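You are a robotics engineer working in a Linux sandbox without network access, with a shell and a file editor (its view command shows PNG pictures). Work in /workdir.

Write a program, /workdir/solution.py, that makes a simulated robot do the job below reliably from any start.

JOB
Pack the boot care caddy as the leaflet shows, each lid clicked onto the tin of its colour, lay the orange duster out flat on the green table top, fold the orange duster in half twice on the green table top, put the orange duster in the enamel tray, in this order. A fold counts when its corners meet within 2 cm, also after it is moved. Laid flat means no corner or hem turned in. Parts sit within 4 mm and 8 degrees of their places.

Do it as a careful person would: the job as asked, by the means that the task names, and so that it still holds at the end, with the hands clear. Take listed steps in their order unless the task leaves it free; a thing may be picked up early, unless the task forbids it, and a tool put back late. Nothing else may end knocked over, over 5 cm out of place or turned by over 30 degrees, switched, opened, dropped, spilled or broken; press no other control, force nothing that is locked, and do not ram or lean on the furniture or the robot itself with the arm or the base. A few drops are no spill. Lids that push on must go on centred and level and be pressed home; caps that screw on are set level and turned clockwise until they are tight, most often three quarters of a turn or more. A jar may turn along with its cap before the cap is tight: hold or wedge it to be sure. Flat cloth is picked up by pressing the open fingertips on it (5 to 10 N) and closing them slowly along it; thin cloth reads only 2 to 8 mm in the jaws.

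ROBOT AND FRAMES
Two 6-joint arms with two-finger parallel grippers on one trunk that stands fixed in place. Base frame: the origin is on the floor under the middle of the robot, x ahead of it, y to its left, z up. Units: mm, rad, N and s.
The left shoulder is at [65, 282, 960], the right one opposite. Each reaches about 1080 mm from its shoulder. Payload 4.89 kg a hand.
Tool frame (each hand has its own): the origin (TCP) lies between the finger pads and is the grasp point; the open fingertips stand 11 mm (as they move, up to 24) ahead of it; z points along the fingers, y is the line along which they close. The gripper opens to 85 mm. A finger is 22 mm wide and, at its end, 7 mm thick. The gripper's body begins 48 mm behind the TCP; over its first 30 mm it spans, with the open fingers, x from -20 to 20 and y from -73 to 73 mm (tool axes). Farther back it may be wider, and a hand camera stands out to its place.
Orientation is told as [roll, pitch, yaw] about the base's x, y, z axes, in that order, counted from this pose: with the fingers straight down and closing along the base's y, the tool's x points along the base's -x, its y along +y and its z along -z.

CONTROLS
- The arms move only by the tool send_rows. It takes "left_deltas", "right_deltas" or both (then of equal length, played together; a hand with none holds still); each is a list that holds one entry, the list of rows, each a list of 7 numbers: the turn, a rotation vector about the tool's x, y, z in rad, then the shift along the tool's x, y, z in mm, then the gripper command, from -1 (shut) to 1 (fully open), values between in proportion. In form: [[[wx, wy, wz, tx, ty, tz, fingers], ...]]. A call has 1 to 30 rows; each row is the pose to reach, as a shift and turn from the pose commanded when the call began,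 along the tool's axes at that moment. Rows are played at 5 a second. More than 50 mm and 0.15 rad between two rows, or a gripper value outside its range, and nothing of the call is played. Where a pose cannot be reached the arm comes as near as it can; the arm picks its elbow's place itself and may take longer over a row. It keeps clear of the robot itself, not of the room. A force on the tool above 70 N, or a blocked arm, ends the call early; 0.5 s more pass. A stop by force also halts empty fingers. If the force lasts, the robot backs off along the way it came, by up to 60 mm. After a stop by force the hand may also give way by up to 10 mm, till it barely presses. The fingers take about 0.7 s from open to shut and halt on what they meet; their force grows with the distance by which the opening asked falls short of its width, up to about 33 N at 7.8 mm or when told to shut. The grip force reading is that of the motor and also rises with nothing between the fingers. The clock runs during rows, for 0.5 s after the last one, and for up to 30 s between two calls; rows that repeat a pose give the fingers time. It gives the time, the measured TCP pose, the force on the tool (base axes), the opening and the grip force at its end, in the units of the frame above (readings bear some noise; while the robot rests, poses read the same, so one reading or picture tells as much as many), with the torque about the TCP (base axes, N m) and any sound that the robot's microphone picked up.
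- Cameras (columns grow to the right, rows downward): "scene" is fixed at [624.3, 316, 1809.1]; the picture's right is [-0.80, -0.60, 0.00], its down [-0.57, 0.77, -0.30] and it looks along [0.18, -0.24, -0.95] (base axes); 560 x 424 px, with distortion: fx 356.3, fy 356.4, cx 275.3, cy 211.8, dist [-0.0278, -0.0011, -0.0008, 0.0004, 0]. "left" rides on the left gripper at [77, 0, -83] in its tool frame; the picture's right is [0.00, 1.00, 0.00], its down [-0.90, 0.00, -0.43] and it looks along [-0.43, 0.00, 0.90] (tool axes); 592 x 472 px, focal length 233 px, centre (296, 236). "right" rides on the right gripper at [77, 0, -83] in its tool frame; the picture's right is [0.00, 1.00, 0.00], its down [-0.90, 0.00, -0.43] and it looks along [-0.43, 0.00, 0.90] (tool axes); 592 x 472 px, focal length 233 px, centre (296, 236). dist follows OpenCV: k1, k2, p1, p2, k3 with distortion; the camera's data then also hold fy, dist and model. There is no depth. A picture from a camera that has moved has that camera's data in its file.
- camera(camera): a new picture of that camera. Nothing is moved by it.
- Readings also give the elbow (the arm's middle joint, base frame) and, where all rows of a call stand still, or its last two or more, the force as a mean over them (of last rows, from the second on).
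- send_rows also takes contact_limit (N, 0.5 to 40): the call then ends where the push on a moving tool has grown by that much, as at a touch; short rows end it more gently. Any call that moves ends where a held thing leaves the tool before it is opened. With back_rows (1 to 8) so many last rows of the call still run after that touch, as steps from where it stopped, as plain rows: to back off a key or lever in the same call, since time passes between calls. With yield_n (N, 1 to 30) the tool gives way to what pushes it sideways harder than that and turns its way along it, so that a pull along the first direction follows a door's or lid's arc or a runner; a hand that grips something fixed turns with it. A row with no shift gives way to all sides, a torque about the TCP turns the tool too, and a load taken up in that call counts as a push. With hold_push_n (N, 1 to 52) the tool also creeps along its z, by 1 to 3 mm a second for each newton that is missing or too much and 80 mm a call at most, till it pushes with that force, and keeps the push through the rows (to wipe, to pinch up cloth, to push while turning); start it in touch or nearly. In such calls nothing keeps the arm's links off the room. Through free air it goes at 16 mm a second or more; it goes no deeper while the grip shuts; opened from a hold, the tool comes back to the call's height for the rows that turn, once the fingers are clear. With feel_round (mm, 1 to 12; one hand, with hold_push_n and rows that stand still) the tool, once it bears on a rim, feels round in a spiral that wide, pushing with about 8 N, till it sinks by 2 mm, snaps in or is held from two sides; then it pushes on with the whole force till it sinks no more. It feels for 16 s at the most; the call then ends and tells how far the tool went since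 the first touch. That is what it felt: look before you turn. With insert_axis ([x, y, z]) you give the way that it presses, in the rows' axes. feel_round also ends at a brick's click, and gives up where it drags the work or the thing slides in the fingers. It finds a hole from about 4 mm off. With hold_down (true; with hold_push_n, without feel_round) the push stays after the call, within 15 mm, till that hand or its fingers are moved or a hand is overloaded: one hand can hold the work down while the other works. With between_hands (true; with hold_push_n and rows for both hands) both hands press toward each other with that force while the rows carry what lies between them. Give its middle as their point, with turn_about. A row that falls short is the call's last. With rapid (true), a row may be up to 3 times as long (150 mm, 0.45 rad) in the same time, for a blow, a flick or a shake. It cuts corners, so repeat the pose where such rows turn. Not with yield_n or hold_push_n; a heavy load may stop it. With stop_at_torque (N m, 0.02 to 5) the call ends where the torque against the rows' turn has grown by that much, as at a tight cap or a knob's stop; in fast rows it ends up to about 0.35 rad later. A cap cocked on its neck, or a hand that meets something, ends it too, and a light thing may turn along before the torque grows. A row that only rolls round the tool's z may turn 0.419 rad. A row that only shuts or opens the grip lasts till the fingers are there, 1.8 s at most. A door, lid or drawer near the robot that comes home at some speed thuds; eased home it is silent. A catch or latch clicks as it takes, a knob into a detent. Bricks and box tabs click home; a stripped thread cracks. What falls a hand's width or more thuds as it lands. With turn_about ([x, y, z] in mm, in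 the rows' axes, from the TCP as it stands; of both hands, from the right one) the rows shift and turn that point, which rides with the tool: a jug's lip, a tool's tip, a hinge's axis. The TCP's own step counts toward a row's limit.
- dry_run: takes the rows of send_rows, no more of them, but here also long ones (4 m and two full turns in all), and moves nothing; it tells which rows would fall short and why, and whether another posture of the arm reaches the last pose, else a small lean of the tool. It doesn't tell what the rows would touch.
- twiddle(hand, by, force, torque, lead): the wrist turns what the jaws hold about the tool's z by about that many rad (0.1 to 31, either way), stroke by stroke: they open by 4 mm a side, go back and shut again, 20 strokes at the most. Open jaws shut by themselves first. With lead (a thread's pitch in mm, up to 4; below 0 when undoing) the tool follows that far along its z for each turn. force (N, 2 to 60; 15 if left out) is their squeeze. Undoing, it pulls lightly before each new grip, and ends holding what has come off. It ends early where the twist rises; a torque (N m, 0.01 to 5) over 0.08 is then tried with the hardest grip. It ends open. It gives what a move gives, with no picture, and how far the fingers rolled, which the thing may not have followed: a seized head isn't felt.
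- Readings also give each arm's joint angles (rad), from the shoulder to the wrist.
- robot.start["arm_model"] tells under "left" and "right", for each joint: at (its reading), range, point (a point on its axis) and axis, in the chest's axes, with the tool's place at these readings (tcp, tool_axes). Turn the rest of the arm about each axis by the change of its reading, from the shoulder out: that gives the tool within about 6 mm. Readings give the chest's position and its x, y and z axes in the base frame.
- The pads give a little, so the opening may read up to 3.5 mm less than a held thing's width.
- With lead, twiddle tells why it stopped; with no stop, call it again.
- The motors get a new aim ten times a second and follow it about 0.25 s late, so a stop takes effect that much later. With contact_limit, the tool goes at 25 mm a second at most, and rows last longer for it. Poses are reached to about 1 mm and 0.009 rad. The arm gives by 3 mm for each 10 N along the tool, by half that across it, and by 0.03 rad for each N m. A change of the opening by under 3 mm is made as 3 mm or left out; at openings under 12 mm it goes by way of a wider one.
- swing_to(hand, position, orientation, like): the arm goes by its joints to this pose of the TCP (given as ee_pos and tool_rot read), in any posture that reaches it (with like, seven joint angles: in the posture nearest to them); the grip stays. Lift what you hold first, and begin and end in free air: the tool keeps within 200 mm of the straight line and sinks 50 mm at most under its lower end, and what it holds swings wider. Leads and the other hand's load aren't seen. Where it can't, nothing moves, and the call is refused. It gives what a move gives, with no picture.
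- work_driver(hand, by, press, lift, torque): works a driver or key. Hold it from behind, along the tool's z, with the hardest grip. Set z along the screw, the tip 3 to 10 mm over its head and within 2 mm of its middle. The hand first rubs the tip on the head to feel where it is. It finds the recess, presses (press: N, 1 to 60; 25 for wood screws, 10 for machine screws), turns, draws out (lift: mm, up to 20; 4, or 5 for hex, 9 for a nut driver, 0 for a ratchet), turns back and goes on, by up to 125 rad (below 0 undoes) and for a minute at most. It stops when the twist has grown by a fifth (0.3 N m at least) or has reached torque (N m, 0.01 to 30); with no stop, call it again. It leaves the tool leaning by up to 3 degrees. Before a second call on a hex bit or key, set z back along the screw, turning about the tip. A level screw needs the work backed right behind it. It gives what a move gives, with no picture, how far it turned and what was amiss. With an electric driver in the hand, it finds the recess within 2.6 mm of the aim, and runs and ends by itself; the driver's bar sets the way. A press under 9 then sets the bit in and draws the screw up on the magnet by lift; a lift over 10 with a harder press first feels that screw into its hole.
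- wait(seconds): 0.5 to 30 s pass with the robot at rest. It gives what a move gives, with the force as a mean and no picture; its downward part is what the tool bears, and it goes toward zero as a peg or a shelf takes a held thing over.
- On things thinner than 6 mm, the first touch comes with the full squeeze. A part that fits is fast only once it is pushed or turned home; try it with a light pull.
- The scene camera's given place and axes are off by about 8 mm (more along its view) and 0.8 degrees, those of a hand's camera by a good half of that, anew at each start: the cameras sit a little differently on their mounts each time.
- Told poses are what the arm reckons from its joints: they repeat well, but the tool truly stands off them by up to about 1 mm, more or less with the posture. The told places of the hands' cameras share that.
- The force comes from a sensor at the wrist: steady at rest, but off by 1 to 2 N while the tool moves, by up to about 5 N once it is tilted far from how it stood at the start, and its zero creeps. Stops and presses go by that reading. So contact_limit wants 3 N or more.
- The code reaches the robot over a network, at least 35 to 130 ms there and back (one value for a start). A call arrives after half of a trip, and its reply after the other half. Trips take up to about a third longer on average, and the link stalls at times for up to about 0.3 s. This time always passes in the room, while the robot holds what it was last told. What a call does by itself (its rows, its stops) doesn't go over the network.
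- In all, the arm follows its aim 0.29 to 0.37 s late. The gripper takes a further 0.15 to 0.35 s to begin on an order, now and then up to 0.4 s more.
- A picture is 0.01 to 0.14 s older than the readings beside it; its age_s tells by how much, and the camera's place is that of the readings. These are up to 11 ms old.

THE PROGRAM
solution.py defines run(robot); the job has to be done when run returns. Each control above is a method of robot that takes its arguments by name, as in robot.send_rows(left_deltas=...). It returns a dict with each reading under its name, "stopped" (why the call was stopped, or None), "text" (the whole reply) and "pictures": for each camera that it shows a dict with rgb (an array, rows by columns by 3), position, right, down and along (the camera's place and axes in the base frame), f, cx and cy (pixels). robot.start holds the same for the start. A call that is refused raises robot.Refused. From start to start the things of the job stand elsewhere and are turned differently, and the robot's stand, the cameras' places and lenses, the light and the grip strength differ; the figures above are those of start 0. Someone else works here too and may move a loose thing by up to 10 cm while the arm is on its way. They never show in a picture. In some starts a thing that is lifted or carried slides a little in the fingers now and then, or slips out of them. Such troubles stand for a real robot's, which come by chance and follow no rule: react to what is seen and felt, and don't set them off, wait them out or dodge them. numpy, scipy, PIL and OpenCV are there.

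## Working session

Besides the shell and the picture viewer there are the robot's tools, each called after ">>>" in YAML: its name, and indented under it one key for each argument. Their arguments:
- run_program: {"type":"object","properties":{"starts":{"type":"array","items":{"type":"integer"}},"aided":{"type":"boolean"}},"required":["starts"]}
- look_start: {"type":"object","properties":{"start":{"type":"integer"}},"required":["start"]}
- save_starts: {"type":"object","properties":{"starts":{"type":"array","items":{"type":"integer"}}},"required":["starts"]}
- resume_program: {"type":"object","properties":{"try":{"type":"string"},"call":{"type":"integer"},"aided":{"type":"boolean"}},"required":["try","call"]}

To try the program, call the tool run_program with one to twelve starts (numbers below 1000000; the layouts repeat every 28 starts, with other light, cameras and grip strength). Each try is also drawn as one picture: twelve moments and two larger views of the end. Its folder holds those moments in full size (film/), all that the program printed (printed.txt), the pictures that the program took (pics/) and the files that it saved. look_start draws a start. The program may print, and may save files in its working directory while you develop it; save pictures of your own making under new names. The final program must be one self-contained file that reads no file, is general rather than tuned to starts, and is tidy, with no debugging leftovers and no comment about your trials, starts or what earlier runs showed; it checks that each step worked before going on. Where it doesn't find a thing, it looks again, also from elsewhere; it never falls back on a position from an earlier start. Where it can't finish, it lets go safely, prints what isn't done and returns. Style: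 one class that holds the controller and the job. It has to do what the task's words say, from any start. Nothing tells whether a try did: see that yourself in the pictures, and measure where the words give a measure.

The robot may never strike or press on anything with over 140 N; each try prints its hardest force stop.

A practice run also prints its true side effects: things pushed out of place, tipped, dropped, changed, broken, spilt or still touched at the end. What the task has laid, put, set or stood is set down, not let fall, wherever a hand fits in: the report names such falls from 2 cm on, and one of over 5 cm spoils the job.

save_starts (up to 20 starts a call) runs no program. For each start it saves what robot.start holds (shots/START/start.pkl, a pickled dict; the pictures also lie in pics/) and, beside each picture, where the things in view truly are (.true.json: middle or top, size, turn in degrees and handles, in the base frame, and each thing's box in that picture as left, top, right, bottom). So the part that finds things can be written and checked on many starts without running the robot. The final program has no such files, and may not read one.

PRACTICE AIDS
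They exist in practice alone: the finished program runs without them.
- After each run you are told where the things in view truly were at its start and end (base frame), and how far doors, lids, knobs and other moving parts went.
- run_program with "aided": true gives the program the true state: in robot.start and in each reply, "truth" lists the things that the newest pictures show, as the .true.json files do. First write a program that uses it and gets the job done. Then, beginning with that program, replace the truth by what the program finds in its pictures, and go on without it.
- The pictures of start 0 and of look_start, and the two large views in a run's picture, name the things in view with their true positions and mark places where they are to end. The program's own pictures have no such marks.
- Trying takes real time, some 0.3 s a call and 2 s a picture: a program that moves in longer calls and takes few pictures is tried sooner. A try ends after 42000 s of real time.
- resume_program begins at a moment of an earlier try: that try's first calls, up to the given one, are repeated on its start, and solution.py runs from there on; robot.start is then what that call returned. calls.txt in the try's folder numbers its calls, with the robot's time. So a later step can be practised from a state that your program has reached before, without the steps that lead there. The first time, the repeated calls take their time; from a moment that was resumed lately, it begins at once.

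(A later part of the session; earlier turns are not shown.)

```bash
cd /workdir && sed -n 1,520p src/f_cloth.py
```

```text
    # ---------------------------------------------------------------- seeing the duster and the tray

    def draped(self, places, slope):
        """Where the points of a cloth spread out at these places are, once it slopes down past the table's edge."""
        beyond = np.maximum((self.bench.edge - places) @ self.bench.ahead, 0)
        return places + (beyond * (1 - np.cos(slope)))[..., None] * self.bench.ahead, TABLE + 2 - beyond * np.sin(slope)

    def orange(self, view, places, level, slope=None):
        """Where a view shows the duster's colour, the caddy apart, and where it shows anything."""
        tone, shown = self.plan_view(view, *((places, TABLE + level) if slope is None else self.draped(places, slope)))
        orange = (shown & (self.likeness(tone, "cloth") > 0.5)).astype(np.uint8)
        step = places[1, 0, 0] - places[0, 0, 0]
        margin = 4 if view.camera in self.calibrated else 14
        for name, (position, axes) in self.things.items():
            half_x, half_y, height = np.add(SIZE[shape_of(name)], margin)
            box = position + np.array(list(itertools.product((-half_x, half_x), (-half_y, half_y), (0, height)))) @ axes.T
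            shadow = view.eye + (box - view.eye) * (TABLE + level - view.eye[2]) / (box - view.eye)[:, 2:]
            if name != TRAY:
                hull = cv2.convexHull(((shadow[:, 1::-1] - places[0, 0, ::-1]) / step).astype(np.int32))
                cv2.fillConvexPoly(orange, hull, 0)
        return cv2.medianBlur(orange, 3), shown

    def silhouette(self, view, centre, slope=None):
        """The outline of the duster as a view shows it, counter-clockwise, with a point every millimetre."""
        places = self.grid(centre, 340, 1)
        orange, shown = self.orange(view, places, 2.0, slope)
        local = (places @ self.table.axes[:2, :2])
        orange *= np.all((local > self.table.low - (25, 25 if slope is None else 300)) & (local < self.table.high), -1)
        contours, _ = cv2.findContours(orange, cv2.RETR_EXTERNAL, cv2.CHAIN_APPROX_NONE)
        contour = max(contours, key=cv2.contourArea, default=None)
        if contour is None or cv2.contourArea(contour) < (10000 if slope is None else 3000):
            return None
        contour = contour[:, 0, ::-1]
        cut = ndimage.binary_dilation(np.pad(~shown[1:-1, 1:-1], 1, constant_values=True), iterations=3)
        rim = ndimage.gaussian_filter1d(places[0, 0] + contour, 1.5, axis=0, mode="wrap")
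        area = cv2.contourArea(rim.astype(np.float32), oriented=True)
        rim = np.concatenate([rim, rim[:1]])[::int(np.sign(area))]
        walked = np.concatenate([[0], np.cumsum(np.linalg.norm(np.diff(rim, axis=0), axis=1))])
        rim = np.stack([np.interp(np.arange(int(walked[-1])), walked, rim[:, k]) for k in (0, 1)], 1)
        moments = cv2.moments(rim.astype(np.float32))
        return SimpleNamespace(rim=rim, area=abs(area), cut=cut[tuple(contour.T)].sum() > 8, view=view,
                               centre=np.array([moments["m10"], moments["m01"]]) / moments["m00"])

    def spot_duster(self, views):
        """Where the views show the largest patch of the duster's colour on the table."""
        places = self.grid((700, 0), 900, 5)
        local = places @ self.table.axes[:2, :2]
        inside = np.all((local > self.table.low) & (local < self.table.high - 20), -1)
        patches = []
        for view in views:
            labels, count = ndimage.label(self.orange(view, places, 15)[0] * inside)
            patches += [places[labels == label + 1] for label in range(count)]
        largest = max(patches, key=len, default=[])
        return largest.mean(0) if len(largest) > 250 else None

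    def see_duster(self):
        """Looks at the duster from above until all of it is in the picture, searching the table if need be."""
        spots = self.table_spots()[::3]
        for attempt in range(8):
            if self.duster is None:
                spot = spots[attempt % len(spots)]
                hand = "left" if spot[1] > -100 else "right"
                self.park(OTHER[hand])
                self.duster = self.spot_duster([self.look_at(hand, spot, 420, opening=85), self.look("scene")])
                continue
            target = at(self.duster, TABLE)
            hand = self.packer if np.linalg.norm(target - self.shoulder(self.packer)) < 1020 else OTHER[self.packer]
            self.park(OTHER[hand])
            seen = self.silhouette(self.look_at(hand, target, 340 + 25 * min(attempt, 3), opening=85), target)
            self.dbg_cloth(seen)  #DBG
            self.duster = seen and seen.centre
            if seen and (not seen.cut or attempt > 2):
                return seen
        raise RuntimeError("the duster is not to be seen")

    def see_tail(self, hand, place, order=1):
        """Looks at a place on the table's edge from the front and from above. Gives the corner of the duster that
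        reaches farthest past the edge there, as if it were level, with how far it juts and at what slope."""
        edge, ahead = self.bench.edge, self.bench.ahead
        yaw = heading(ahead) + np.clip(wrap(heading(place - self.shoulder(hand)[:2]) - heading(ahead)), -0.35, 0.35)
        views, lines = [], []
        for least, slope in ((0.9, 1.2), (0.0, 0.4))[::order]:
            for pitch in np.arange(least, least + 0.5, 0.05):
                axes = tool_axes(yaw, pitch)
                pose = at(place, TABLE) - axes @ (230 * np.array([-0.36, 0, 0.93]) + LENS), axes
                if self.gap({hand: pose, OTHER[hand]: self.pose(OTHER[hand])}) > 25:
                    break
            self.travel(hand, pose, TABLE + 70, opening=85, settle=2)
            views.append(self.look(hand))
            tip = at(*self.draped(self.tail_in(views[-1], place, slope).tip, slope))
            eye, tip = (np.array([(edge - point[:2]) @ ahead, TABLE + 2 - point[2]]) for point in (views[-1].eye, tip))
            normal = toward(heading(tip - eye) + np.pi / 2)
            lines.append([*normal, normal @ eye])
        out, down = np.linalg.solve(np.array(lines)[:, :2], np.array(lines)[:, 2])
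        slope = np.arctan2(max(down, 0), max(out, 1))
        tail = self.tail_in(views[::order][int(slope < 0.9)], place, slope)
        self.dbg_cloth(self.silhouette(views[::order][int(slope < 0.9)], place, slope), slope)  #DBG
        tail.jut, tail.slope = (edge - tail.tip) @ ahead, slope
        self.P('tail', tail.tip, 'out', round(out), 'down', round(down), 'jut', round(tail.jut))  #DBG
        return tail

    def tail_in(self, view, place, slope):
        seen = self.silhouette(view, place, slope)
        if seen is None:
            raise RuntimeError("the duster is not to be seen at the table's edge")
        return self.corner(seen.rim, np.argmin(seen.rim @ self.bench.ahead))

    def fit_tray(self, view, pose):
        """Fits the tray to a view, allowing for a camera that sits higher or lower than it is told."""
        fit = self.fit(view, TRAY, pose, self.level_freedoms("tray", 10), slight=[(0, 0, 25, 0, 0, 0)])
        self.dbg_tray(fit)  #DBG
        if fit and fit.support > 0.6 and fit.shown > 0.7 and abs(fit.pose[0][2] - TABLE) < 20:
            fit.pose = at(fit.pose[0], TABLE), fit.pose[1]
            return fit

    def see_tray(self, views):
        """Finds the tray, going to look at the likeliest places of it in the views.
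        A camera that sees it for the first time is calibrated on it."""
        guesses = [guess for view in views for guess in self.guess_blocks(view, TRAY, (700, 0), 700)
                   if self.on_table(guess[1], -60)]
        places = [self.things[TRAY][0]] if TRAY in self.things else []
        places += [guess[1] for guess in sorted(guesses, key=lambda guess: -guess[0])[:3]]
        for place in places + self.table_spots()[::2]:
            for _ in range(2):
                hand = "left" if place[1] > 0 else "right"
                self.park(OTHER[hand])
                view = self.look_at(hand, place, 340, opening=85)
                guesses = [guess for guess in self.guess_blocks(view, TRAY, place, 330) if self.on_table(guess[1], -60)]
                if not guesses:
                    break
                score, place, yaw = guesses[0]
                fits = [self.fit_tray(view, (place, spin(yaw + quarter))) for quarter in (0, np.pi / 2)]
                fit = min(filter(None, fits), key=lambda fit: fit.error, default=None)
                if score > 0.5 and fit:
                    if hand not in self.calibrated:
                        fits = [fit] + [self.fit_tray(self.look_at(hand, place, 280, twist), fit.pose) for twist in (-1.3, 1.3)]
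                        self.calibrate(hand, [(TRAY, fit) for fit in fits if fit])
                        self.aim(view)
                        fit = self.fit_tray(view, fit.pose) or fit
                    self.things[TRAY] = fit.pose
                    return view
        raise RuntimeError("the tray is not to be seen")

    @staticmethod
    def corner(rim, index):
        """The tip of the outline near a point of it, and the directions of the edges after and before."""
        lines = []
        for way in (1, -1):
            points = rim[(index + way * np.arange(8, 45)) % len(rim)]
            direction = np.linalg.svd(points - points.mean(0))[2][0]
            lines.append((points.mean(0), direction * np.sign(direction @ (points[-1] - points[0]))))
        (first, after), (second, before) = lines
        tip = first + after * np.linalg.lstsq(np.stack([after, -before], 1), second - first, rcond=None)[0][0]
        blunt = np.linalg.norm(rim - tip, axis=1).min()
        angle = (heading(before) - heading(after)) % (2 * np.pi)
        return SimpleNamespace(tip=tip if blunt < 6 else rim[index], index=index, blunt=blunt, angle=angle,
                               inward=toward(heading(after) + angle / 2))

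    def corners(self, rim):
        """The outline's corners, in their order."""
        ahead, behind = np.roll(rim, -18, 0) - rim, rim - np.roll(rim, 18, 0)
        bend = wrap(heading(ahead.T) - heading(behind.T))
        sharpest = (bend == ndimage.maximum_filter1d(bend, 45, mode="wrap")) & (bend > 0.6)
        found = [self.corner(rim, index) for index in np.flatnonzero(sharpest)]
        return [corner for corner in found if corner.angle < 2.3 and depth_in(rim, corner.tip + 55 * corner.inward) > 12]

    # ---------------------------------------------------------------- choosing where to work

    def map_ground(self, views):
        """Maps how far each place is from the end of the bare table, and from things that stand on it."""
        places = self.grid((700, 0), 900, 4)
        bare = ndimage.binary_closing(self.bare_table(views, places), iterations=3)
        for name in (CADDY, TRAY):
            position, axes = self.things[name]
            bare &= distance_to(shape_of(name), (np.dstack([places, 0 * bare + TABLE + 9]) - position) @ axes) > 0
        local = places @ self.table.axes[:2, :2]
        self.table.low[1] = np.percentile(local[bare][:, 1], 0.4)
        clear = bare | (local[..., 1] < self.table.low[1] + 12) & (local[..., 1] > self.table.low[1] - 200)
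        self.ground = places, *(4 * (ndimage.distance_transform_edt(free) - ndimage.distance_transform_edt(~free))
                                for free in (bare, clear))

    def site(self, lying, passing, hands, facing):
        """The best origin and heading for a lay, whose points must lie on the bare table or pass clear of things
        or be reached by a hand. It should head so far round from straight away from the robot."""
        places, bare, clear = self.ground
        origins = places[(bare > 30) & (np.linalg.norm(places, axis=-1) < 1050)][::3]
        best = None
        for yaw in heading(self.table.axes[:, 0]) + np.radians(np.arange(0, 360, 5)):
            askew = abs(wrap(yaw - facing - heading(origins.T)))
            near, askew = origins[askew < 0.8], askew[askew < 0.8]
            if not len(near):
                continue

            def spread(points):
                return near[:, None] + np.array(points) @ spin(yaw)[:2, :2].T

            cost = 25 * askew ** 2
            for layer, points, enough in ((clear, passing, 20), (bare, lying, 30)):
                spots = np.moveaxis(spread(points) - places[0, 0], -1, 0) / 4
                room = ndimage.map_coordinates(layer, spots, order=1, mode="nearest").min(1)
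                cost += 0.5 * np.maximum(enough - room, 0) + 3 * np.maximum(10 - room, 0)
            for hand, points in hands.items():
                far = np.linalg.norm(spread(points) - self.shoulder(hand)[:2], axis=-1)
                cost += (np.maximum(abs(far - 620) - 180, 0) ** 2).sum(1) / 1200
            if best is None or cost.min() < best[0]:
                best = cost.min(), near[cost.argmin()], yaw, room[cost.argmin()]
        self.P('site', best[0], best[1], np.degrees(wrap(best[2])), best[3])  #DBG
        return best[1:]

    def make_room(self):
        """Pushes the caddy back by a little, and square to the table's edge, with the sides of both fingers."""
        hand, (position, axes), back = self.packer, self.things[CADDY], self.table.axes[:, 1]
        depth = min(46, self.table.back - 105 - position @ back)
        goal = position + (depth - 58 - 10) * back + 13 * UP
        start = goal - (depth + 12 + 60 * abs(axes[:, 0] @ back)) * back
        stance = heading(back), 0.35 * np.cross(back, UP)
        self.sweep({hand: (start + 130 * UP, *stance)}, {hand: (start + 20 * UP, *stance)}, opening=85, settle=1)
        self.sweep({hand: (start - 14 * UP + 14 * 0.35 * back, *stance)}, {hand: (goal - 14 * UP + 14 * 0.35 * back, *stance)},
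                   contact_limit=25)
        self.dbg2('pushed')  #DBG
        self.sweep({hand: (goal - 25 * back, *stance)}, {hand: (goal - 40 * back + 110 * UP, *stance)})
        self.things[CADDY] = position + depth * back, self.table.axes * ((1, 1, 1) if axes[:, 1] @ back > 0 else (-1, -1, 1))
        self.things.update({name: self.seat(name) for name in self.packed})
        view = self.look_at(hand, self.things[CADDY][0], 260, opening=85)
        self.see_caddy(view, {name: self.seat(name) for name in self.packed})

    def choose_bench(self):
        """Chooses the place on the table where the duster is to be laid out; tells how much room it leaves."""
        back, half = self.table.axes[:, 1], SHEET / 2
        middle = 0.6 * self.things[CADDY][0] + 0.4 * self.things[TRAY][0]
        middle += back * (self.table.low[1] + 190 - middle @ back)
        self.map_ground([self.look_at(self.packer, middle, 420, twist, opening=85) for twist in (-0.9, 0.9)])
        places, bare, _ = self.ground
        ahead, aside = back[:2], -self.table.axes[:2, 0]
        edges = self.table.low[1] * ahead + np.arange(-900, 900, 4)[:, None] * aside
        points = edges[:, None] + patch((35, SHEET + 7), (-half, half)) @ (ahead, aside)
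        room = ndimage.map_coordinates(bare, np.moveaxis(points - places[0, 0], -1, 0) / 4, order=1, mode="nearest").min(1)
< truncated lines 239-286 >
...f.posture(hand, self.pose(hand))[2] - self.posture(hand, (place, tool_axes(goal)))[2]
            now[hand] = self.tip(hand), goal - likely - wrap(goal - yaw - likely), lean
        dense = {hand: [] for hand in now}
        for start, goal in zip((now,) + stations, stations):
            for hand, share in itertools.product(now, np.linspace(0, 1, 80)):
                tip, yaw, lean = (a + share * (b - a) for a, b in zip(start[hand], goal[hand]))
                dense[hand].append(self.leaned(hand, tip, turn(lean) @ tool_axes(yaw)))
        effort = np.max([[max(np.linalg.norm(b[0] - a[0]) / step, np.linalg.norm(b[1] - a[1]) / 0.16)
                          for a, b in zip(poses, poses[1:])] for poses in dense.values()], 0).cumsum()
        picks = 1 + np.searchsorted(effort, np.linspace(0, effort[-1], int(effort[-1]) + 2)[1:] - 1e-9)
        picks = np.concatenate([picks, np.full(settle, picks[-1])])
        return self.play({hand: [(*poses[pick], self.opening[hand] if opening is None else float(opening))
                                 for pick in picks] for hand, poses in dense.items()}, **options)

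    def stances(self, hand, place, inward, swing, opening):
        """The ways in which a hand can stand with its fingers in a row along a direction and turn by swing afterwards."""
        ways = []
        for flip, pitch in itertools.product((-1, 1), np.radians(np.arange(-40, 41, 5))):
            yaw = heading(inward) + flip * np.pi / 2
            axes = tool_axes(yaw, pitch)
            tip = at(place + 7 * np.clip(6 * pitch, -1, 1) * toward(yaw), TABLE + 11 * abs(np.sin(pitch)))
            pose = tip - fingertip(0) * axes[:, 2], axes
            rolls = [self.posture(hand, (pose[0], tool_axes(yaw + share * swing)))[2] for share in (0, 0.5, 1)]
            room = self.room(pose, opening, self.things)
            if self.reaches(hand, pose, 6) and max(np.abs(rolls)) < 2.6 and np.ptp(rolls) < abs(swing) + 0.1 and room > 0:
                cost = 40 * abs(pitch) + max(np.abs(rolls)) + 2 * max(8 - room, 0)
                ways.append(SimpleNamespace(cost=cost, tip=tip, pose=pose, yaw=yaw, flip=flip, pitch=pitch))
        return sorted(ways, key=lambda way: way.cost)

    def touch_down(self, spots, opening, force, clear=20.0):
        """Presses the fingertips of one hand or both on cloth. A spot is the place between the fingers,
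        the direction of their row, and how far the hand is to turn afterwards. Gives the stances taken."""
        best = None
        for ways in itertools.product(*(self.stances(hand, *spot, opening) for hand, spot in spots.items())):
            cost = sum(way.cost for way in ways)
            if best is None or cost < best[0]:
                gap = self.gap({**{hand: self.pose(hand) for hand in SIDE}, **{h: w.pose for h, w in zip(spots, ways)}})
                cost += 0.4 * max(45 - gap, 0)
                if gap > 20 and (best is None or cost < best[0]):
                    best = cost, dict(zip(spots, ways))
        self.dbg_spots(spots, best)  #DBG
        if best is None:
            raise RuntimeError("the hands cannot get at the duster")

        def above(height):
            return {hand: (way.tip + height * UP, way.yaw, split(way.pose[1])[0]) for hand, way in best[1].items()}

        for hand in sorted(spots, key=lambda hand: np.linalg.norm(self.tip(hand)[:2] - spots[hand][0])):
            self.sweep({hand: above(135)[hand]}, step=45, opening=opening)
        self.sweep(above(clear), settle=1)
        self.sweep(above(4), contact_limit=6)
        self.play({hand: [(*self.pose(hand), opening)] * 4 for hand in spots}, hold_push_n=force)
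        return best[1]

    def rise(self, hands):
        self.play({hand: [(*self.within_reach(hand, raised(self.pose(hand), rise)), self.opening[hand])
                          for rise in (10, 25, 50, 85, 125)] for hand in hands})

    def slide(self, moves):
        """Slides the duster over the table under the shut fingertips, each from a place to another."""
        self.touch_down({hand: (start, unit(goal - start), 0.0) for hand, (start, goal) in moves.items()}, 0.0, 4.0)
        count = int(max(np.linalg.norm(goal - start) for start, goal in moves.values()) / 10) + 1
        self.play({hand: [(self.pose(hand)[0] + at(goal - start, 0) * min(row / count, 1), self.pose(hand)[1], 0.0)
                          for row in range(1, count + 3)] for hand, (start, goal) in moves.items()}, hold_push_n=4.0)
        self.dbg2('slid')  #DBG
        self.rise(moves)

    def pinch(self, spots, opening, drift=0.0, twist=0.0, clear=20.0):
        """Pinches cloth with one hand or both, the fingers' row twisted so far from each spot's direction.
        While they close, the hand drifts by a share of their way: at a half, the inner finger stays where it is.
        A hand that has caught nothing rises again."""
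        ways = self.touch_down({hand: (place, toward(heading(inward) + twist), swing)
                                for hand, (place, inward, swing) in spots.items()}, opening, 6.0, clear)
        self.dbg2('pressed')  #DBG
        for _ in range(6):
            opening = min(opening, max(self.width(hand) for hand in spots))
            widths = [*np.arange(opening, 2.5, -4.0)[1:], 0, 0, 0]
            if not self.play({hand: [(self.pose(hand)[0] + at(inward, 0) * (opening - width) * drift, self.pose(hand)[1], width)
                                     for width in widths] for hand, (_, inward, _) in spots.items()}, hold_push_n=6.0):
                break
        self.dbg2('pinched')  #DBG
        self.pinched.update({hand: way.flip * np.pi / 2 + twist for hand, way in ways.items()})
        empty = [hand for hand in spots if not 1.4 < self.width(hand) < 25]
        if empty:
            self.play({hand: [(*raised(self.pose(hand), 8), 0.0)] for hand in empty})
            self.let_go(empty)
        return not empty

    def check_grip(self):
        if any(self.width(hand) < 0.8 for hand in self.pinched):
            raise RuntimeError("the duster is not in the fingers")

    def inward(self, hand):
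        """The heading from a pinching hand into the cloth."""
        return split(self.pose(hand)[1])[1] - self.pinched[hand]

    def let_go(self, hands):
        """Opens the fingers and takes them off the cloth: back from a nipped corner, up from a pinch."""
        nipping = [hand for hand in hands if hand in self.nipped]
        self.play({hand: [(*self.pose(hand), share * (60.0 if hand in nipping else 40.0)) for share in (0.4, 0.75, 1, 1, 1)]
                   for hand in hands})
        for hand in hands:
            del self.pinched[hand]
            self.nipped.discard(hand)
        if nipping:
            self.play({hand: [(self.pose(hand)[0] - back * self.pose(hand)[1][:, 2], self.pose(hand)[1], 60.0)
                              for back in (15, 35, 60)] for hand in nipping})
        self.rise(hands)

    def carry(self, *stations, **options):
        """Leads the holding hands through stations: {hand: (place, heading of the grip, perhaps a lean)}. They turn as far
        as the wrists allow. A hand that nips points at the cloth; others lean apart as far as the arms need."""
        yaws, full = {hand: split(self.pose(hand)[1])[1] for hand in stations[0]}, []
        neutral = {}
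        for hand, yaw in yaws.items():
            _, bearing, roll, _ = self.posture(hand, (self.tip(hand), tool_axes(yaw)))
            neutral[hand] = yaw + roll - bearing
        for station in stations:
            given = {}
            for hand, (place, inward, *lean) in station.items():
                middle = neutral[hand] + self.posture(hand, (place, DOWNWARD))[1]
                yaws[hand] = np.clip(yaws[hand] + wrap(inward + self.pinched[hand] - yaws[hand]), middle - 2.7, middle + 2.7)
                if lean or hand in self.nipped:
                    given[hand] = lean[0] if lean else pointing(inward, 0.8)
            leans = {**dict.fromkeys(station, np.zeros(3)), **given}
            for lean in np.arange(0, 0.6, 0.06) if len(station) == 2 else ():
                apart = heading(station["left"][0] - station["right"][0])
                leans = {**{hand: pointing(apart, -side * lean) for hand, side in SIDE.items()}, **given}
                if self.gap({hand: self.leaned(hand, station[hand][0], turn(leans[hand]) @ tool_axes(yaws[hand]))
                             for hand in SIDE}) > 30:
                    break
            full.append({hand: (station[hand][0], yaws[hand], leans[hand]) for hand in station})
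        stopped = self.sweep(*full, **options)
        self.check_grip()
        if stopped and "contact_limit" not in options:
            raise RuntimeError(stopped)
        return stopped

    def span(self):
        return (self.tip("left") - self.tip("right"))[:2] if len(self.pinched) == 2 else np.zeros(2)

    def hang(self, place, height, across, inwards, slack=0.0):
        """Lifts the duster so high and takes it to a place, with the line from the right hand to the left one
        heading across and shorter by the slack, and the grips on these headings."""
        hands, span = list(self.pinched), self.span()
        middle, half = np.mean([self.tip(hand)[:2] for hand in hands], 0), max(np.linalg.norm(span) - slack, 0) / 2
        swing = wrap(across - heading(span)) if half else 0.0
        before = {hand: self.inward(hand) for hand in hands}
        turns = {hand: swing + (wrap(inwards[hand] - swing - before[hand]) if hand in inwards else 0) for hand in hands}

        def station(share, level):
            return {hand: (at(middle + share * (place - middle) + SIDE[hand] * half * toward(heading(span) + share * swing),
                              TABLE + level), before[hand] + share * turns[hand]) for hand in hands}

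        self.carry(station(0, 100), step=20)
        self.carry(*[station(share, height) for share in np.linspace(0, 1, 5)], settle=2)

    def lay(self, origin, direction, course, slack=0.0):
        """Leads the hanging duster along a course of distances from an origin and heights over the table."""
        span = self.span() - slack * unit(self.span())
        self.carry(*[{hand: (at(origin + along * direction + SIDE[hand] * span / 2, TABLE + height), self.inward(hand))
                      for hand in self.pinched} for along, height in course], step=25, settle=1)
        self.dbg2('laid')  #DBG

    # ---------------------------------------------------------------- laying the duster flat

    def hold_tray(self, hand):
        """Presses on the tray's floor, so that cloth which has caught on its rim does not take it along."""
        outward = unit((self.things[TRAY][0] - self.shoulder(hand)) * (1, 1, 0))
        place = self.things[TRAY][0] - 25 * outward
        stance = heading(outward), 0.6 * np.cross(outward, UP)
        self.sweep({hand: (place + 150 * UP - 60 * outward, *stance)}, {hand: (place + 25 * UP, *stance)},
                   opening=0, step=45, settle=1)
        self.sweep({hand: (place - 3 * UP, *stance)}, contact_limit=5)
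        self.press(hand, 35, 5, hold_down=True)

    def handholds(self, hand, seen, attempt):
        """Places to pinch the duster, with the direction of the fingers' row: a third of the way along
        a hem where a corner lies open, else at the tips of the heap."""
        tray, axes = self.things[TRAY]
        corners = sorted(self.corners(seen.rim), key=lambda corner: np.linalg.norm(corner.tip - self.bench.edge))
        holds = []
        for corner, way in itertools.product(corners, (1, -1)) if attempt % 3 else ():
            hem = seen.rim[(corner.index + way * np.arange(120)) % len(seen.rim)] - corner.tip
            inward = way * toward(heading(hem[-1]) + np.pi / 2)
            if abs(corner.angle - np.pi / 2) < 0.25 and abs(hem @ inward).max() < 7:
                holds.append((corner.tip + 95 * unit(hem[-1]) + 22 * inward, unit(hem[-1]), 0.0))
        holds += [(corner.tip + 42 * corner.inward, corner.inward, 0.5) for corner in corners
                  if distance_to("tray", (at(corner.tip, TABLE + 9) - tray) @ axes) > 20]
        holds.append((seen.centre, self.bench.aside, 0.0))
        return [hold for hold in holds
                if self.stances(hand, *hold[:2], 0.0, 46) and (hold[0] - self.bench.edge) @ self.bench.ahead > 30]

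    def lift_heap(self, seen, attempt):
        """Pinches the heaped duster and draws it up clear of the table; gives the hand."""
        hand = min(SIDE, key=lambda hand: np.linalg.norm(seen.centre - self.shoulder(hand)[:2]))
        self.park(OTHER[hand])
        holds = self.handholds(hand, seen, attempt)
        if not holds:
            raise RuntimeError("the hands cannot get at the duster")
        place, along, drift = holds[attempt // 2 % len(holds)]
        tray, axes = self.things[TRAY]
        caught = (distance_to("tray", (np.c_[seen.rim, 0 * seen.rim[:, 0] + TABLE + 9] - tray) @ axes).min() < 15
                  and np.linalg.norm(tray - self.shoulder(OTHER[hand])) < 1110)
        if caught:
            self.sweep({hand: (at(place, TABLE + 160), 0.0, np.zeros(3))}, step=45)
            self.hold_tray(OTHER[hand])
        if not self.pinch({hand: (place, along, 0.0)}, 46, drift, clear=45):
            raise RuntimeError("the duster was not caught")
        place = self.tip(hand)
        self.carry({hand: (at(place, TABLE + 170), self.inward(hand))}, step=18)
        self.carry({hand: (at(place, TABLE + 400), self.inward(hand))})
        if caught:
            self.move(OTHER[hand], raised(self.pose(OTHER[hand]), 60))
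        self.park(OTHER[hand])
        return hand

    def edge_stance(self, hand, place, inward):
        """The heading nearest to inward and the flattest lean with which a hand can come at a place on the table's edge."""
        ahead = heading(self.bench.ahead)
        wish = np.clip(wrap(inward - ahead), -0.8, 0.8)
        ways = sorted(itertools.product(np.arange(-0.8, 0.81, 0.1), np.arange(0.85, 1.36, 0.05)),
                      key=lambda way: 2 * abs(way[0] - wish) - way[1])
        for angle, lean in ways:
            axes = turn(pointing(ahead + angle, lean)) @ tool_axes(ahead + angle + SIDE[hand] * np.pi / 2)
            if all(self.reaches(hand, (at(place - back * toward(ahead + angle), TABLE) - fingertip(0) * axes[:, 2], axes), 8)
                   for back in (0, 55)):
                return ahead + angle, pointing(ahead + angle, lean)
        raise RuntimeError("the hand cannot get at the table's edge")

    def nip(self, hand, corner):
        """Takes a corner that juts out over the table's edge by its faces; tells whether it is in the fingers."""
        inward, lean = self.edge_stance(hand, corner.tip, heading(corner.inward))
        way = toward(inward)
        depth = (corner.jut - 4 - 11 * abs(way @ self.bench.aside)) / (way @ self.bench.ahead)
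```

```bash
cd /workdir && sed -n 238,288p src/f_cloth.py
```

```text
        room = ndimage.map_coordinates(bare, np.moveaxis(points - places[0, 0], -1, 0) / 4, order=1, mode="nearest").min(1)
        cost = 0.5 * np.maximum(30 - room, 0) + 3 * np.maximum(10 - room, 0)
        for (hand, side), along in itertools.product(SIDE.items(), (0, 270)):
            far = np.linalg.norm(edges + along * ahead + side * 120 * aside - self.shoulder(hand)[:2], axis=-1)
            cost += np.maximum(abs(far - 620) - 180, 0) ** 2 / 1200
        edge = edges[cost.argmin()]
        self.bench = SimpleNamespace(edge=edge, centre=edge + (half + 7) * ahead, ahead=ahead, aside=aside)
        self.P('bench', edge, cost.min(), room[cost.argmin()])  #DBG
        return room[cost.argmin()]

    def prepare_bench(self):
        """Finds the tray and the duster, and clears a place to work."""
        self.park(self.packer)
        views = [self.look("scene")]
        views.append(self.see_tray(views))
        self.duster = self.spot_duster(views)
        self.park(OTHER[self.packer])
        if self.choose_bench() < 14:
            self.make_room()
            self.choose_bench()

    # ---------------------------------------------------------------- handling cloth

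    def tip(self, hand):
        """Where a hand's fingertips are when they are shut."""
        position, axes = self.pose(hand)
        return position + fingertip(0) * axes[:, 2]

    def leaned(self, hand, tip, axes):
        """The tool's pose with its shut fingertips at a place, leaning outward as far as the arm needs."""
        outward = np.cross(unit((tip - self.shoulder(hand)) * (1, 1, 0)), UP)
        lean, change = 0.0, 1.2
        for _ in range(10):
            tool = turn(lean * outward) @ axes
            pose = tip - fingertip(0) * tool[:, 2], tool
            short = self.posture(hand, pose)[0] > 806
            if not short and lean == 0:
                break
            change /= 2
            lean += change if short else -change
        return pose

    def sweep(self, *stations, step=35.0, opening=None, settle=0, **options):
        """Leads the fingertips of one hand or both through stations: {hand: (place, yaw, lean)}."""
        now = {}
        for hand in stations[0]:
            lean, yaw = split(self.pose(hand)[1])
            place, goal = stations[0][hand][:2]
            likely = self.posture(hand, self.pose(hand))[2] - self.posture(hand, (place, tool_axes(goal)))[2]
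            now[hand] = self.tip(hand), goal - likely - wrap(goal - yaw - likely), lean
        dense = {hand: [] for hand in now}
```

```bash
cd /workdir && sed -n 516,780p src/f_cloth.py; cat src/y_run.py src/z_debug.py
```

```text
    def nip(self, hand, corner):
        """Takes a corner that juts out over the table's edge by its faces; tells whether it is in the fingers."""
        inward, lean = self.edge_stance(hand, corner.tip, heading(corner.inward))
        way = toward(inward)
        depth = (corner.jut - 4 - 11 * abs(way @ self.bench.aside)) / (way @ self.bench.ahead)
        place, stance = at(corner.tip + depth * way, TABLE), (inward + SIDE[hand] * np.pi / 2, lean)
        self.P('nip', hand, corner.tip, 'depth', round(depth), 'in', np.degrees([heading(corner.inward), inward, corner.angle]), 'blunt', round(corner.blunt), 'lean', np.linalg.norm(lean))  #DBG
        self.sweep({hand: (place - at(55 * way, -40), *stance)}, {hand: (place - at(45 * way, 0), *stance)},
                   step=45, opening=80, settle=1)
        self.sweep({hand: (place, *stance)}, contact_limit=8)
        self.grip(hand, 0, 4)
        self.dbg2('nipped')  #DBG
        self.dbg_raw(hand)  #DBG
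        self.pinched[hand] = SIDE[hand] * np.pi / 2
        self.nipped.add(hand)
        if self.width(hand) < 0.8:
            self.let_go([hand])
        return hand in self.pinched

    def nip_tail(self, hand, place, lane):
        """The other hand draws the duster along a lane until only its last corner juts out over the table's edge;
        this one nips that corner."""
        holder, misses = OTHER[hand], 0
        for attempt in range(8):
            tail = self.see_tail(hand, place, 1 - 2 * (attempt % 2))
            place = tail.tip + tail.jut * self.bench.ahead
            if tail.jut < 20 or misses > 1:
                break
            if tail.jut < 42 - 8 * misses and tail.jut * np.sin(tail.slope) < 26:
                if self.nip(hand, tail):
                    return self.carry({hand: (self.tip(hand) + 40 * UP, self.inward(hand))}, step=20)
                misses += 1
            else:
                pull = max(0.9 * (tail.jut - 32), 5)
                self.carry({holder: (self.tip(holder) + at(lane * pull, 0), self.inward(holder))}, step=18, settle=1)
        raise RuntimeError("the duster's corner was not caught")

    def take_hem(self, seen, attempt):
        """Gets two neighbouring corners of the heaped duster into the hands. Hanging from a point, its lowest part
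        is a corner; hanging from that corner and that point, its lowest part is the next corner."""
        first = self.lift_heap(seen, attempt)
        second, edge, ahead, aside = OTHER[first], self.bench.edge, self.bench.ahead, self.bench.aside
        side = np.sign((self.things[CADDY][0][:2] - edge) @ aside)
        place, lane = edge + 60 * side * aside, toward(heading(ahead) - 0.35 * side)
        self.lay(place, lane, [(-45, 390), (-45, 130), (30, 70), (130, 35)])
        self.nip_tail(second, place, lane)
        place = edge + 45 * side * aside
        self.hang(place - 60 * ahead, 140, heading(aside), {second: heading(-SIDE[second] * aside)}, slack=15)
        self.dbg_hang()  #DBG
        self.lay(place, ahead, [(-60, 90), (30, 60), (135, 40)])
        self.let_go([first])
        self.nip_tail(first, place + 30 * SIDE[first] * aside, toward(heading(ahead) + 0.4 * SIDE[second]))
        return second

    def stretch_hem(self, place, height, flipped):
        """Hangs the duster from two nipped corners and pulls the hem between them taut; gives how far apart the hands are."""
        ahead, aside = heading(self.bench.ahead), self.bench.aside

        def station(half, share=1.0):
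            return {hand: (at(place + side * half * aside, TABLE + height),
                           ahead - side * np.pi * share * (hand in flipped), pointing(ahead, 0) + pointing(heading(aside), -side * 0.75))
                    for hand, side in SIDE.items()}

        half = min(np.linalg.norm(self.span()) / 2 - 15, 105)
        self.carry(station(half, 0.5), station(half), settle=2)
        self.carry(station(145), contact_limit=3.5)
        self.P('taut', flipped, np.linalg.norm(self.span()).round(1), [(self.force(h), 100 * np.array(self.state[h + '_moment'])) for h in SIDE])  #DBG
        self.dbg_raw(*SIDE)  #DBG
        return np.linalg.norm(self.span())

    def spread(self, unsure):
        """Lays the duster out toward the robot from two nipped corners, which end past the table's edge.
        The hem may leave one hand's fingers on either side: that hand turns the way that makes the hem longer."""
        edge, ahead, aside = self.bench.edge, self.bench.ahead, self.bench.aside
        place, length = edge + 285 * ahead, SHEET - 20
        self.hang(place - 100 * ahead, length + 30, heading(aside),
                  {hand: heading(-side * aside) for hand, side in SIDE.items()}, slack=35)
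        flipped, span = [], self.stretch_hem(place, length + 30, [])
        if self.stretch_hem(place, length + 30, [unsure]) > span:
            flipped = [unsure]
        else:
            self.stretch_hem(place, length + 30, [])
        half = np.linalg.norm(self.span()) / 2 - 5
        stations = [{}, {}, {}]
        for hand, side in SIDE.items():
            self.pinched[hand] -= side * np.pi * (hand in flipped)
            inward, lean = self.edge_stance(hand, edge + side * half * aside, heading(ahead - side * aside))
            for station, (along, height, share) in zip(stations, ((285, length + 8, 0), (190, length - 50, 0.25), (-12, 6, 1))):
                station[hand] = (at(edge + along * ahead + side * half * aside, TABLE + height),
                                 heading(ahead) + share * (inward - heading(ahead)),
                                 share * lean + (1 - share) * pointing(heading(aside), -side * 0.75))
        self.carry(*stations, step=25, settle=1)
        self.dbg2('laid')  #DBG
        self.dbg_raw(*SIDE)  #DBG
        self.let_go(list(SIDE))
        self.duster = edge + 120 * ahead

    def draw_back(self):
        """Slides the duster that hangs over the table's edge onto the bench, by its far corners."""
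        ahead, aside, rim = self.bench.ahead, self.bench.aside, self.see_duster().rim
        tips = {hand: rim[np.argmax(rim @ (ahead + side * aside))] for hand, side in SIDE.items()}
        middle, half = np.mean(list(tips.values()), 0), np.linalg.norm(tips["left"] - tips["right"]) / 2
        along = unit(tips["left"] - tips["right"])
        self.slide({hand: (middle + side * (half - 20) * along - 20 * toward(heading(along) - np.pi / 2),
                           self.bench.centre + side * (half - 20) * aside + (SHEET / 2 - 20) * ahead)
                    for hand, side in SIDE.items()})
        self.duster = self.bench.centre

    def flatten(self, seen):
        self.spread(self.take_hem(seen, next(self.lifts)))
        self.draw_back()

    # ---------------------------------------------------------------- folding

    def frame(self, seen):
        """The rectangle round the outline: its axes nearest to the bench's, its sides, how much of it
        the duster fills and how far the outline stays from its corners."""
        box = cv2.boxPoints(cv2.minAreaRect(seen.rim.astype(np.float32))).astype(float)
        sides = np.roll(box, 1, 0) - box
        ahead, aside = (sides[np.argmax(unit(sides) @ axis)] for axis in (self.bench.ahead, self.bench.aside))
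        depth, width = np.linalg.norm(ahead), np.linalg.norm(aside)
        return SimpleNamespace(ahead=unit(ahead), aside=unit(aside), depth=depth, width=width, fill=seen.area / depth / width,
                               miss=np.linalg.norm(seen.rim - box[:, None], axis=-1).min(1).max())

    def tip_over(self, direction, reach):
        """Lets go of a crease and nudges what stood between the fingers forward, without rubbing on it."""
        hands = list(self.pinched)
        self.pinched.clear()
        self.play({hand: [(*self.pose(hand), opening) for opening in (14.0, 26.0, 26.0, 26.0)] for hand in hands})
        self.play({hand: [(self.pose(hand)[0] + at(direction * share * reach, rise), self.pose(hand)[1], 26.0)
                          for share, rise in ((0.1, 7), (0.3, 10), (0.5, 10), (0.75, 10), (1, 12), (1, 20))] for hand in hands})
        self.rise(hands)

    def pinch_crease(self, spots, opening, thickness):
        """Raises a ridge at each spot; where a hand has not caught every layer, smooths them out again."""
        if not self.pinch(spots, opening) or min(self.width(hand) for hand in spots) < thickness:
            hands = list(self.pinched)
            self.pinched.clear()
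            if hands:
                self.play({hand: [(*self.pose(hand), width) for width in np.arange(12.0, opening + 4, 6)] for hand in hands},
                          hold_push_n=6.0)
                self.rise(hands)
            raise RuntimeError("the duster's crease was not caught")

    def fold(self, places, across, opening, thickness):
        """Lifts the duster by a crease through these places, so that its halves hang from it,
        and draws it back over the table's edge, which combs them even."""
        edge, ahead, aside = self.bench.edge, self.bench.ahead, self.bench.aside
        spots = {hand: (place, across, wrap(heading(ahead) - heading(across))) for hand, place in places.items()}
        self.pinch_crease(spots, opening, thickness)
        self.hang(edge - 40 * ahead, 170, heading(aside), dict.fromkeys(spots, heading(ahead)))
        self.dbg_hang()  #DBG
        self.lay(edge, ahead, [(-40, 35), (20, 30), (120, 15), (205, 6)])
        self.dbg_hang()  #DBG
        self.tip_over(ahead, 38)
        self.duster, self.crease = edge + 145 * ahead, ahead

    def fold_first(self, seen):
        frame = self.frame(seen)
        self.fold({hand: seen.centre + side * (SHEET / 2 - 37) * frame.aside for hand, side in SIDE.items()},
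                  frame.ahead, 42, 1.5)

    def tray_hand(self):
        """The hand nearer to the tray; the other one is taken out of its way."""
        hand = min(SIDE, key=lambda hand: np.linalg.norm(self.things[TRAY][0] - self.shoulder(hand)))
        self.park(OTHER[hand])
        return hand

    def fold_second(self, seen):
        hand = self.tray_hand()
        self.fold({hand: seen.centre}, -SIDE[hand] * self.frame(seen).aside, 76, 3.2)

    def gateway(self):
        """The way from the bench into the tray: the middle of the rim, the direction there,
        and the place and direction in which the folded duster waits before it."""
        tray, axes = self.things[TRAY]
        along = self.bench.aside * np.sign((tray[:2] - self.bench.centre) @ self.bench.aside)
        half, into = max(((SIZE["tray"][k], sign * axes[:2, k]) for k in (0, 1) for sign in (-1, 1)),
                         key=lambda way: way[1] @ along)
        rim, lane = tray[:2] - half * into, unit(into + along)
        place = rim - 150 * lane
        place += self.bench.ahead * max(100 - (place - self.bench.edge) @ self.bench.ahead, 0)
        return SimpleNamespace(rim=rim, into=into, half=half, lane=lane, place=place)

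    def steer(self, hand, start, row, goal, swing):
        """Slides and turns the folded duster under the open fingertips."""
        self.touch_down({hand: (start, row, swing)}, 85.0, 5.0)
        position, axes = self.pose(hand)
        offset, count = position - at(start, position[2]), int(max(np.linalg.norm(goal - start) / 12, abs(swing) / 0.1)) + 1
        shares = np.minimum(np.arange(1, count + 3) / count, 1)
        self.play({hand: [(at(start + share * (goal - start), position[2]) + spin(share * swing) @ offset,
                           spin(share * swing) @ axes, 85.0) for share in shares]}, hold_push_n=5.0)
        self.rise([hand])
        self.duster, self.crease = goal, toward(heading(self.crease) + swing)

    def stow(self, seen):
        """Turns the folded duster's crease to face the tray. Once it does, turns it up and draws it
        over the rim into the tray, never lifting the duster clear."""
        self.see_tray([])
        hand, gate, frame = self.tray_hand(), self.gateway(), self.frame(seen)
        front = max((frame.ahead, frame.aside, -frame.ahead, -frame.aside), key=lambda axis: axis @ self.crease)
        swing = wrap(heading(gate.lane) - heading(front))
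        if abs(swing) > 0.25 or np.linalg.norm(seen.centre - gate.place) > 35:
            return self.steer(hand, seen.centre, toward(heading(front) + np.pi / 2), gate.place, swing)
        crease = seen.centre + front * np.percentile((seen.rim - seen.centre) @ front, 90)
        if not self.pinch({hand: (crease - 3 * front, -front, wrap(heading(gate.into) - heading(front)))}, 46, 0.5):
            raise RuntimeError("the folded duster was not caught")
        self.carry({hand: (at(crease - 6 * front, TABLE + 30), heading(-front))},
                   {hand: (at(gate.rim - 40 * gate.into, TABLE + 56), heading(-gate.into))}, step=20)
        self.lay(gate.rim, gate.into, [(40, 52), (110, 32), (gate.half + 52, 15)])
        self.tip_over(gate.into, 18)
        self.duster = self.things[TRAY][0][:2]

    def progress(self, seen, before):
        """How many of the duster's four steps are seen to be done, when so many were before the last move."""
        frame = self.frame(seen)
        corners = self.corners(seen.rim)
        tray, axes = self.things[TRAY]
        self.P('frame', round(np.degrees(heading(frame.ahead)), 1), round(frame.depth), round(frame.width), 'fill', round(frame.fill, 3), 'miss', round(frame.miss), 'blunt', np.array([c.blunt for c in corners]), np.degrees([c.angle for c in corners]).round())  #DBG
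        if seen.area > 0.94 * SHEET ** 2 and frame.miss < 15 and len(corners) == 4 and max(c.blunt for c in corners) < 6:
            return 1
        if before in (1, 2) and frame.depth < 175 and frame.width > 280 and frame.fill > 0.9:
            return 2
        if before in (2, 3) and max(frame.depth, frame.width) < 180 and frame.fill > 0.87:
            return 4 if before == 3 and np.all(abs((seen.rim - tray[:2]) @ axes[:2, :2]) < np.add(SIZE["tray"][:2], 5)) else 3
        return 0

    def put_down(self):
        """After a mishap, lays down on the bench whatever the hands still hold."""
        for hand in [hand for hand in self.pinched if self.width(hand) < 0.8]:
            self.let_go([hand])
            self.park(hand)
        if self.pinched:
            middle = np.mean([self.tip(hand) for hand in self.pinched], 0)
            height, self.duster = middle[2] - TABLE, middle[:2]
            if height > 30:
                self.duster, direction = self.bench.centre, unit(self.bench.centre - middle[:2])
                self.lay(self.bench.centre, direction, [(-min(height / 2, np.linalg.norm(self.duster - middle[:2])), height),
                                                        (min(height / 2, 100), 15)])
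            self.let_go(list(self.pinched))

    def finish_duster(self):
        """Takes the duster through its four steps, each time by what is seen; gives how many are done."""
        steps, done = (self.flatten, self.fold_first, self.fold_second, self.stow), 0
        for _ in range(ROUNDS):
            try:
                self.put_down()
                if self.bench is None:
                    self.prepare_bench()
                seen = self.see_duster()
                done = self.progress(seen, done)
                self.dbg_round(done)  #DBG
                if done == len(steps):
                    break
                steps[done](seen)
            except (RuntimeError, self.robot.Refused) as trouble:
                print("Trying again:", trouble)
                self.P('TROUBLE', trouble, traceback.format_exc().count('\n'), [f.name for f in traceback.extract_tb(trouble.__traceback__)])  #DBG
        return done

    # ---------------------------------------------------------------- the job

    def run(self):
        steps = ["pack the caddy", "lay the duster flat", "fold it once", "fold it again", "put it in the tray"]
        done = 0
        try:
            if self.survey() and self.pack():
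                done = 1 + self.finish_duster()
            self.put_down()
            for hand in SIDE:
                self.park(hand)
        except (RuntimeError, self.robot.Refused) as trouble:
            print("Stopped:", trouble)
        print("Not done: " + ", ".join(steps[done:]) if steps[done:] else "The job is done.")


def run(robot):
    Job(robot).run()


import time, pickle, traceback
np.set_printoptions(precision=1, suppress=True, linewidth=200)
NAMES={'boot care caddy':'wooden caddy','black polish tin':'black tin','red polish tin':'red tin','green polish tin':'green tin','black tin lid':'black lid','red tin lid':'red lid','green tin lid':'green lid','black shoe brush':'black brush','yellow shoe brush':'yellow brush','leather oil bottle':'oil bottle'}
TRUTH={}; LOG=[]; T0=time.time()
def dprint(*a,**k):
    with open('dbg.txt','a') as f: print(*a,file=f)
class Spy:
    def __init__(s,r):
        s.r=r; s.start=r.start; s.Refused=r.Refused; s.n=0; s.take(r.start)
    def take(s,o):
        t=o.get('truth') or []
        for x in (t if isinstance(t,list) else t['things']): TRUTH[NAMES.get(x['name'],x['name'])]=dict(x,call=s.n)
        s.t=o.get('time_s',getattr(s,'t',0))
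    def __getattr__(s,k):
        def f(**kw):
            s.n+=1; o=getattr(s.r,k)(**kw); s.take(o)
            extra=[l for l in o['text'].split('\n') if l and 'joints allow' not in l and 'force on the tool changed' not in l and not l.startswith(('left_','right_','chest','time_s','truth')) ] if k!='camera' else []
            if extra: dprint(f'   [{s.n} t={s.t}]',' | '.join(extra)[:330],flush=True)
            return o
        return f
def _P(self,*a): dprint(f'{self.robot.n:3} t={self.robot.t:.0f} r={time.time()-T0:.0f}',*a,flush=True)
def _err(name,pose):
    t=TRUTH.get(name)
    if not t: return ''
    c=pose[0]+pose[1][:,2]*SIZE[shape_of(name)][2]/2
    y=np.degrees(wrap(2*(heading(pose[1][:,0])-np.radians(t['yaw'])))/2) if shape_of(name) in('caddy','brush') else 0
    return f"err {c-t['centre']} yaw {y:.1f} tilt {np.degrees(np.arccos(min(pose[1][2,2],1))):.1f}/{t['tilt']} @{t['call']}"
def dbg(self,tag,name,*a):
    h=self.packer; _P(self,tag,name,*a,'F',self.force(h),'w',self.width(h))
def dbg_hand(self,name,view,firm,fit,exp):
    R=self.pose(self.packer)[1]
    _P(self,' inhand',name,*[f and f'e {f.error:.2f} s {f.support:.2f} d {(f.pose[0]-exp[0])@R} {np.degrees(Rotation.from_matrix(f.pose[1]@exp[1].T).as_rotvec()@R[:,1]):.1f} |' for f in(firm,fit)],'exp',_err(name,exp))
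def dbg_sits(self,name,view,f,others):
    s=self.seat(name)
    _P(self,' SITS',name,f and f'e {f.error:.2f} s {f.support:.2f} shown {f.shown:.2f} col {self.colour_match(view,name,f.pose,others):.2f} d {f.pose[0]-s[0]}',_err(name,s))
def dbg_caddy(self,view,fit):
    _P(self,' caddy',fit and (f'sup {fit.support:.2f} shown {fit.shown:.2f}',_err(CADDY,fit.pose)))
def dbg_plan(self,name,p):
    _P(self,'TOOK',name,p and f'pitch {np.degrees(np.arcsin(p.hold[1][0,2])):.0f} hold {p.hold[0]} room {p.take.room:.1f} {p.put.room:.1f} roll {np.degrees(p.put.roll):.1f} w {self.width(self.packer)}',name in self.things and _err(name,self.things[name]))
def dbg_survey(self):
    _P(self,'mount',{h:m*[1,1,1,1e3,1e3,1e3] for h,m in self.mount.items()},self.table and (self.table.axes[:,1]*100,self.table.low,self.table.high))
    for n in [CADDY,*SEATS]: dprint('    ',n,_err(n,self.things[n]) if n in self.things else 'MISSING')
for f in (dbg_sits,dbg,dbg_hand,dbg_caddy,dbg_plan,dbg_survey): setattr(Job,f.__name__,f)
Job.P=_P
_look=Job.look
def look(self,c):
    v=_look(self,c)
    LOG.append(dict(call=self.robot.n,camera=c,hands=v.hands,mount=dict(self.mount),things=dict(self.things),packed=list(self.packed),table=self.table,truth={k:x for k,x in TRUTH.items()},colour=dict(self.table_colour),extra=dict(bench=self.bench,duster=self.duster,crease=self.crease,pinched=dict(self.pinched),nipped=set(self.nipped))))
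    pickle.dump(LOG,open('log.pkl','wb')); return v
Job.look=look
import base64
def DT():
    d=TRUTH.get('orange duster',{}); return np.array(d.get('own_corners',np.zeros((4,3))),float)
def dbg2(self,tag):
    _P(self,tag,*[f'{h} tip {self.tip(h)} F {self.force(h)} w {self.width(h)} |' for h in SIDE if self.opening[h]<60])
def dbg_cloth(self,seen,droop=None):
    d=TRUTH.get('orange duster',{})
    _P(self,'CLOTH',seen and f'area {seen.area:.0f} centre {seen.centre} cut {seen.cut}','open',d.get('lies_open'),'top',d.get('top_z'),DT().astype(int).tolist(),'@',d.get('call'))
    if seen is None: return
    c=np.round(seen.centre); c[0]-=40*(droop is not None); pl=self.grid(c,220,1)
    im=np.ascontiguousarray(self.plan_view(seen.view,*(self.draped(pl,droop) if droop is not None else (pl,TABLE+2)),np.asarray(seen.view.lens['rgb']))[0][::-1,::-1,::-1])
    px=lambda p:(int(220-(p[1]-c[1])),int(220-(p[0]-c[0])))
    for q in seen.rim[::4]: cv2.circle(im,px(q),0,(255,255,0),-1)
    for k,q in enumerate(DT()): cv2.circle(im,px(q),3,(255,0,0),1); cv2.putText(im,f'{k}:{q[2]-740:.0f}',px(q+(0,-5,0)),0,.4,(255,0,0),1)
    cv2.putText(im,f"{self.robot.n} c{c.astype(int)} A{seen.area/900:.0f} open {d.get('lies_open')} top {d.get('top_z',0)-740:.0f}",(3,432),0,.45,(0,0,0),1)
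    self.last=(im,px,f'cloth_{self.robot.n:03}.png'); cv2.imwrite(self.last[2],im)
def dbg_raw(self,*hands):
    if not RAW: return
    for h in hands:
        v=self.look(h); im=np.ascontiguousarray(np.asarray(v.lens['rgb'])[:,:,::-1]).copy()
        for k,q in enumerate(DT()): cv2.circle(im,tuple(self.project(v,q).round().astype(int).tolist()),3,(255,0,0),1)
        im=cv2.resize(im[110:470,116:476],(440,440),interpolation=cv2.INTER_CUBIC)[::-1,::-1].copy()
        cv2.imwrite(f'near_{self.robot.n:03}.png',cv2.putText(im,h,(3,432),0,.6,(0,255,255),1))
    self.dbg_cloth(None)
RAW=True; Job.dbg_raw=dbg_raw
def dbg_tray(self,f):
    t=TRUTH.get('enamel tray',{}); _P(self,'TRAY',f and f'{f.error:.2f} {f.support:.2f} {f.shown:.2f} {f.pose[0]} {np.degrees(heading(f.pose[1][:,0])):.0f}',t.get('centre'),t.get('yaw'))
BUDGET=1000
def dbg_round(self,done):
    c=DT(); D=np.linalg.norm(c[:,None]-c,axis=-1); d=TRUTH.get('orange duster',{})
    _P(self,'ROUND done',done,'open',d.get('lies_open'),'top',d.get('top_z',740)-740,'pairs',np.sort(D[np.triu_indices(4,1)]).round())
    if self.robot.t>BUDGET and done==0: raise SystemError('budget')
Job.dbg_round=dbg_round
def dbg_hang(self):
    if HANG: self.look('scene'); self.dbg2('hang'); self.dbg_cloth(None)
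HANG=True
Job.dbg_tray=dbg_tray; Job.dbg_hang=dbg_hang
def dbg_spots(self,spots,best):
    _P(self,'stance',best and {h:(round(np.degrees(wrap(w.yaw))),round(np.degrees(w.pitch))) for h,w in best[1].items()},best and round(best[0]))
    if not hasattr(self,"last"): return
    im,px,name=self.last
    for h,(p,u,*_) in spots.items():
        cv2.arrowedLine(im,px(p-23*u),px(p+23*u),(0,0,255) if h=='right' else (0,160,0),2)
    cv2.imwrite(name,im)
Job.dbg_spots=dbg_spots
Job.dbg2=dbg2; Job.dbg_cloth=dbg_cloth
def run(robot):
    try:
        j=Job(Spy(robot))
        if robot.start['time_s']>1:
            states=pickle.loads(base64.b64decode(STATE))
            e=states[min(states,key=lambda t:abs(t-robot.start['time_s']))] if len(states)>1 else list(states.values())[0]
            for k,v in e.items(): setattr(j,k,v)
            for h in SIDE: j.opening[h]=0. if j.width(h)<12 else j.width(h)
            experiment(j)
        elif 'fresh' in globals(): fresh(j)
        else: j.run()
    except Exception: print(traceback.format_exc()[-700:])
```

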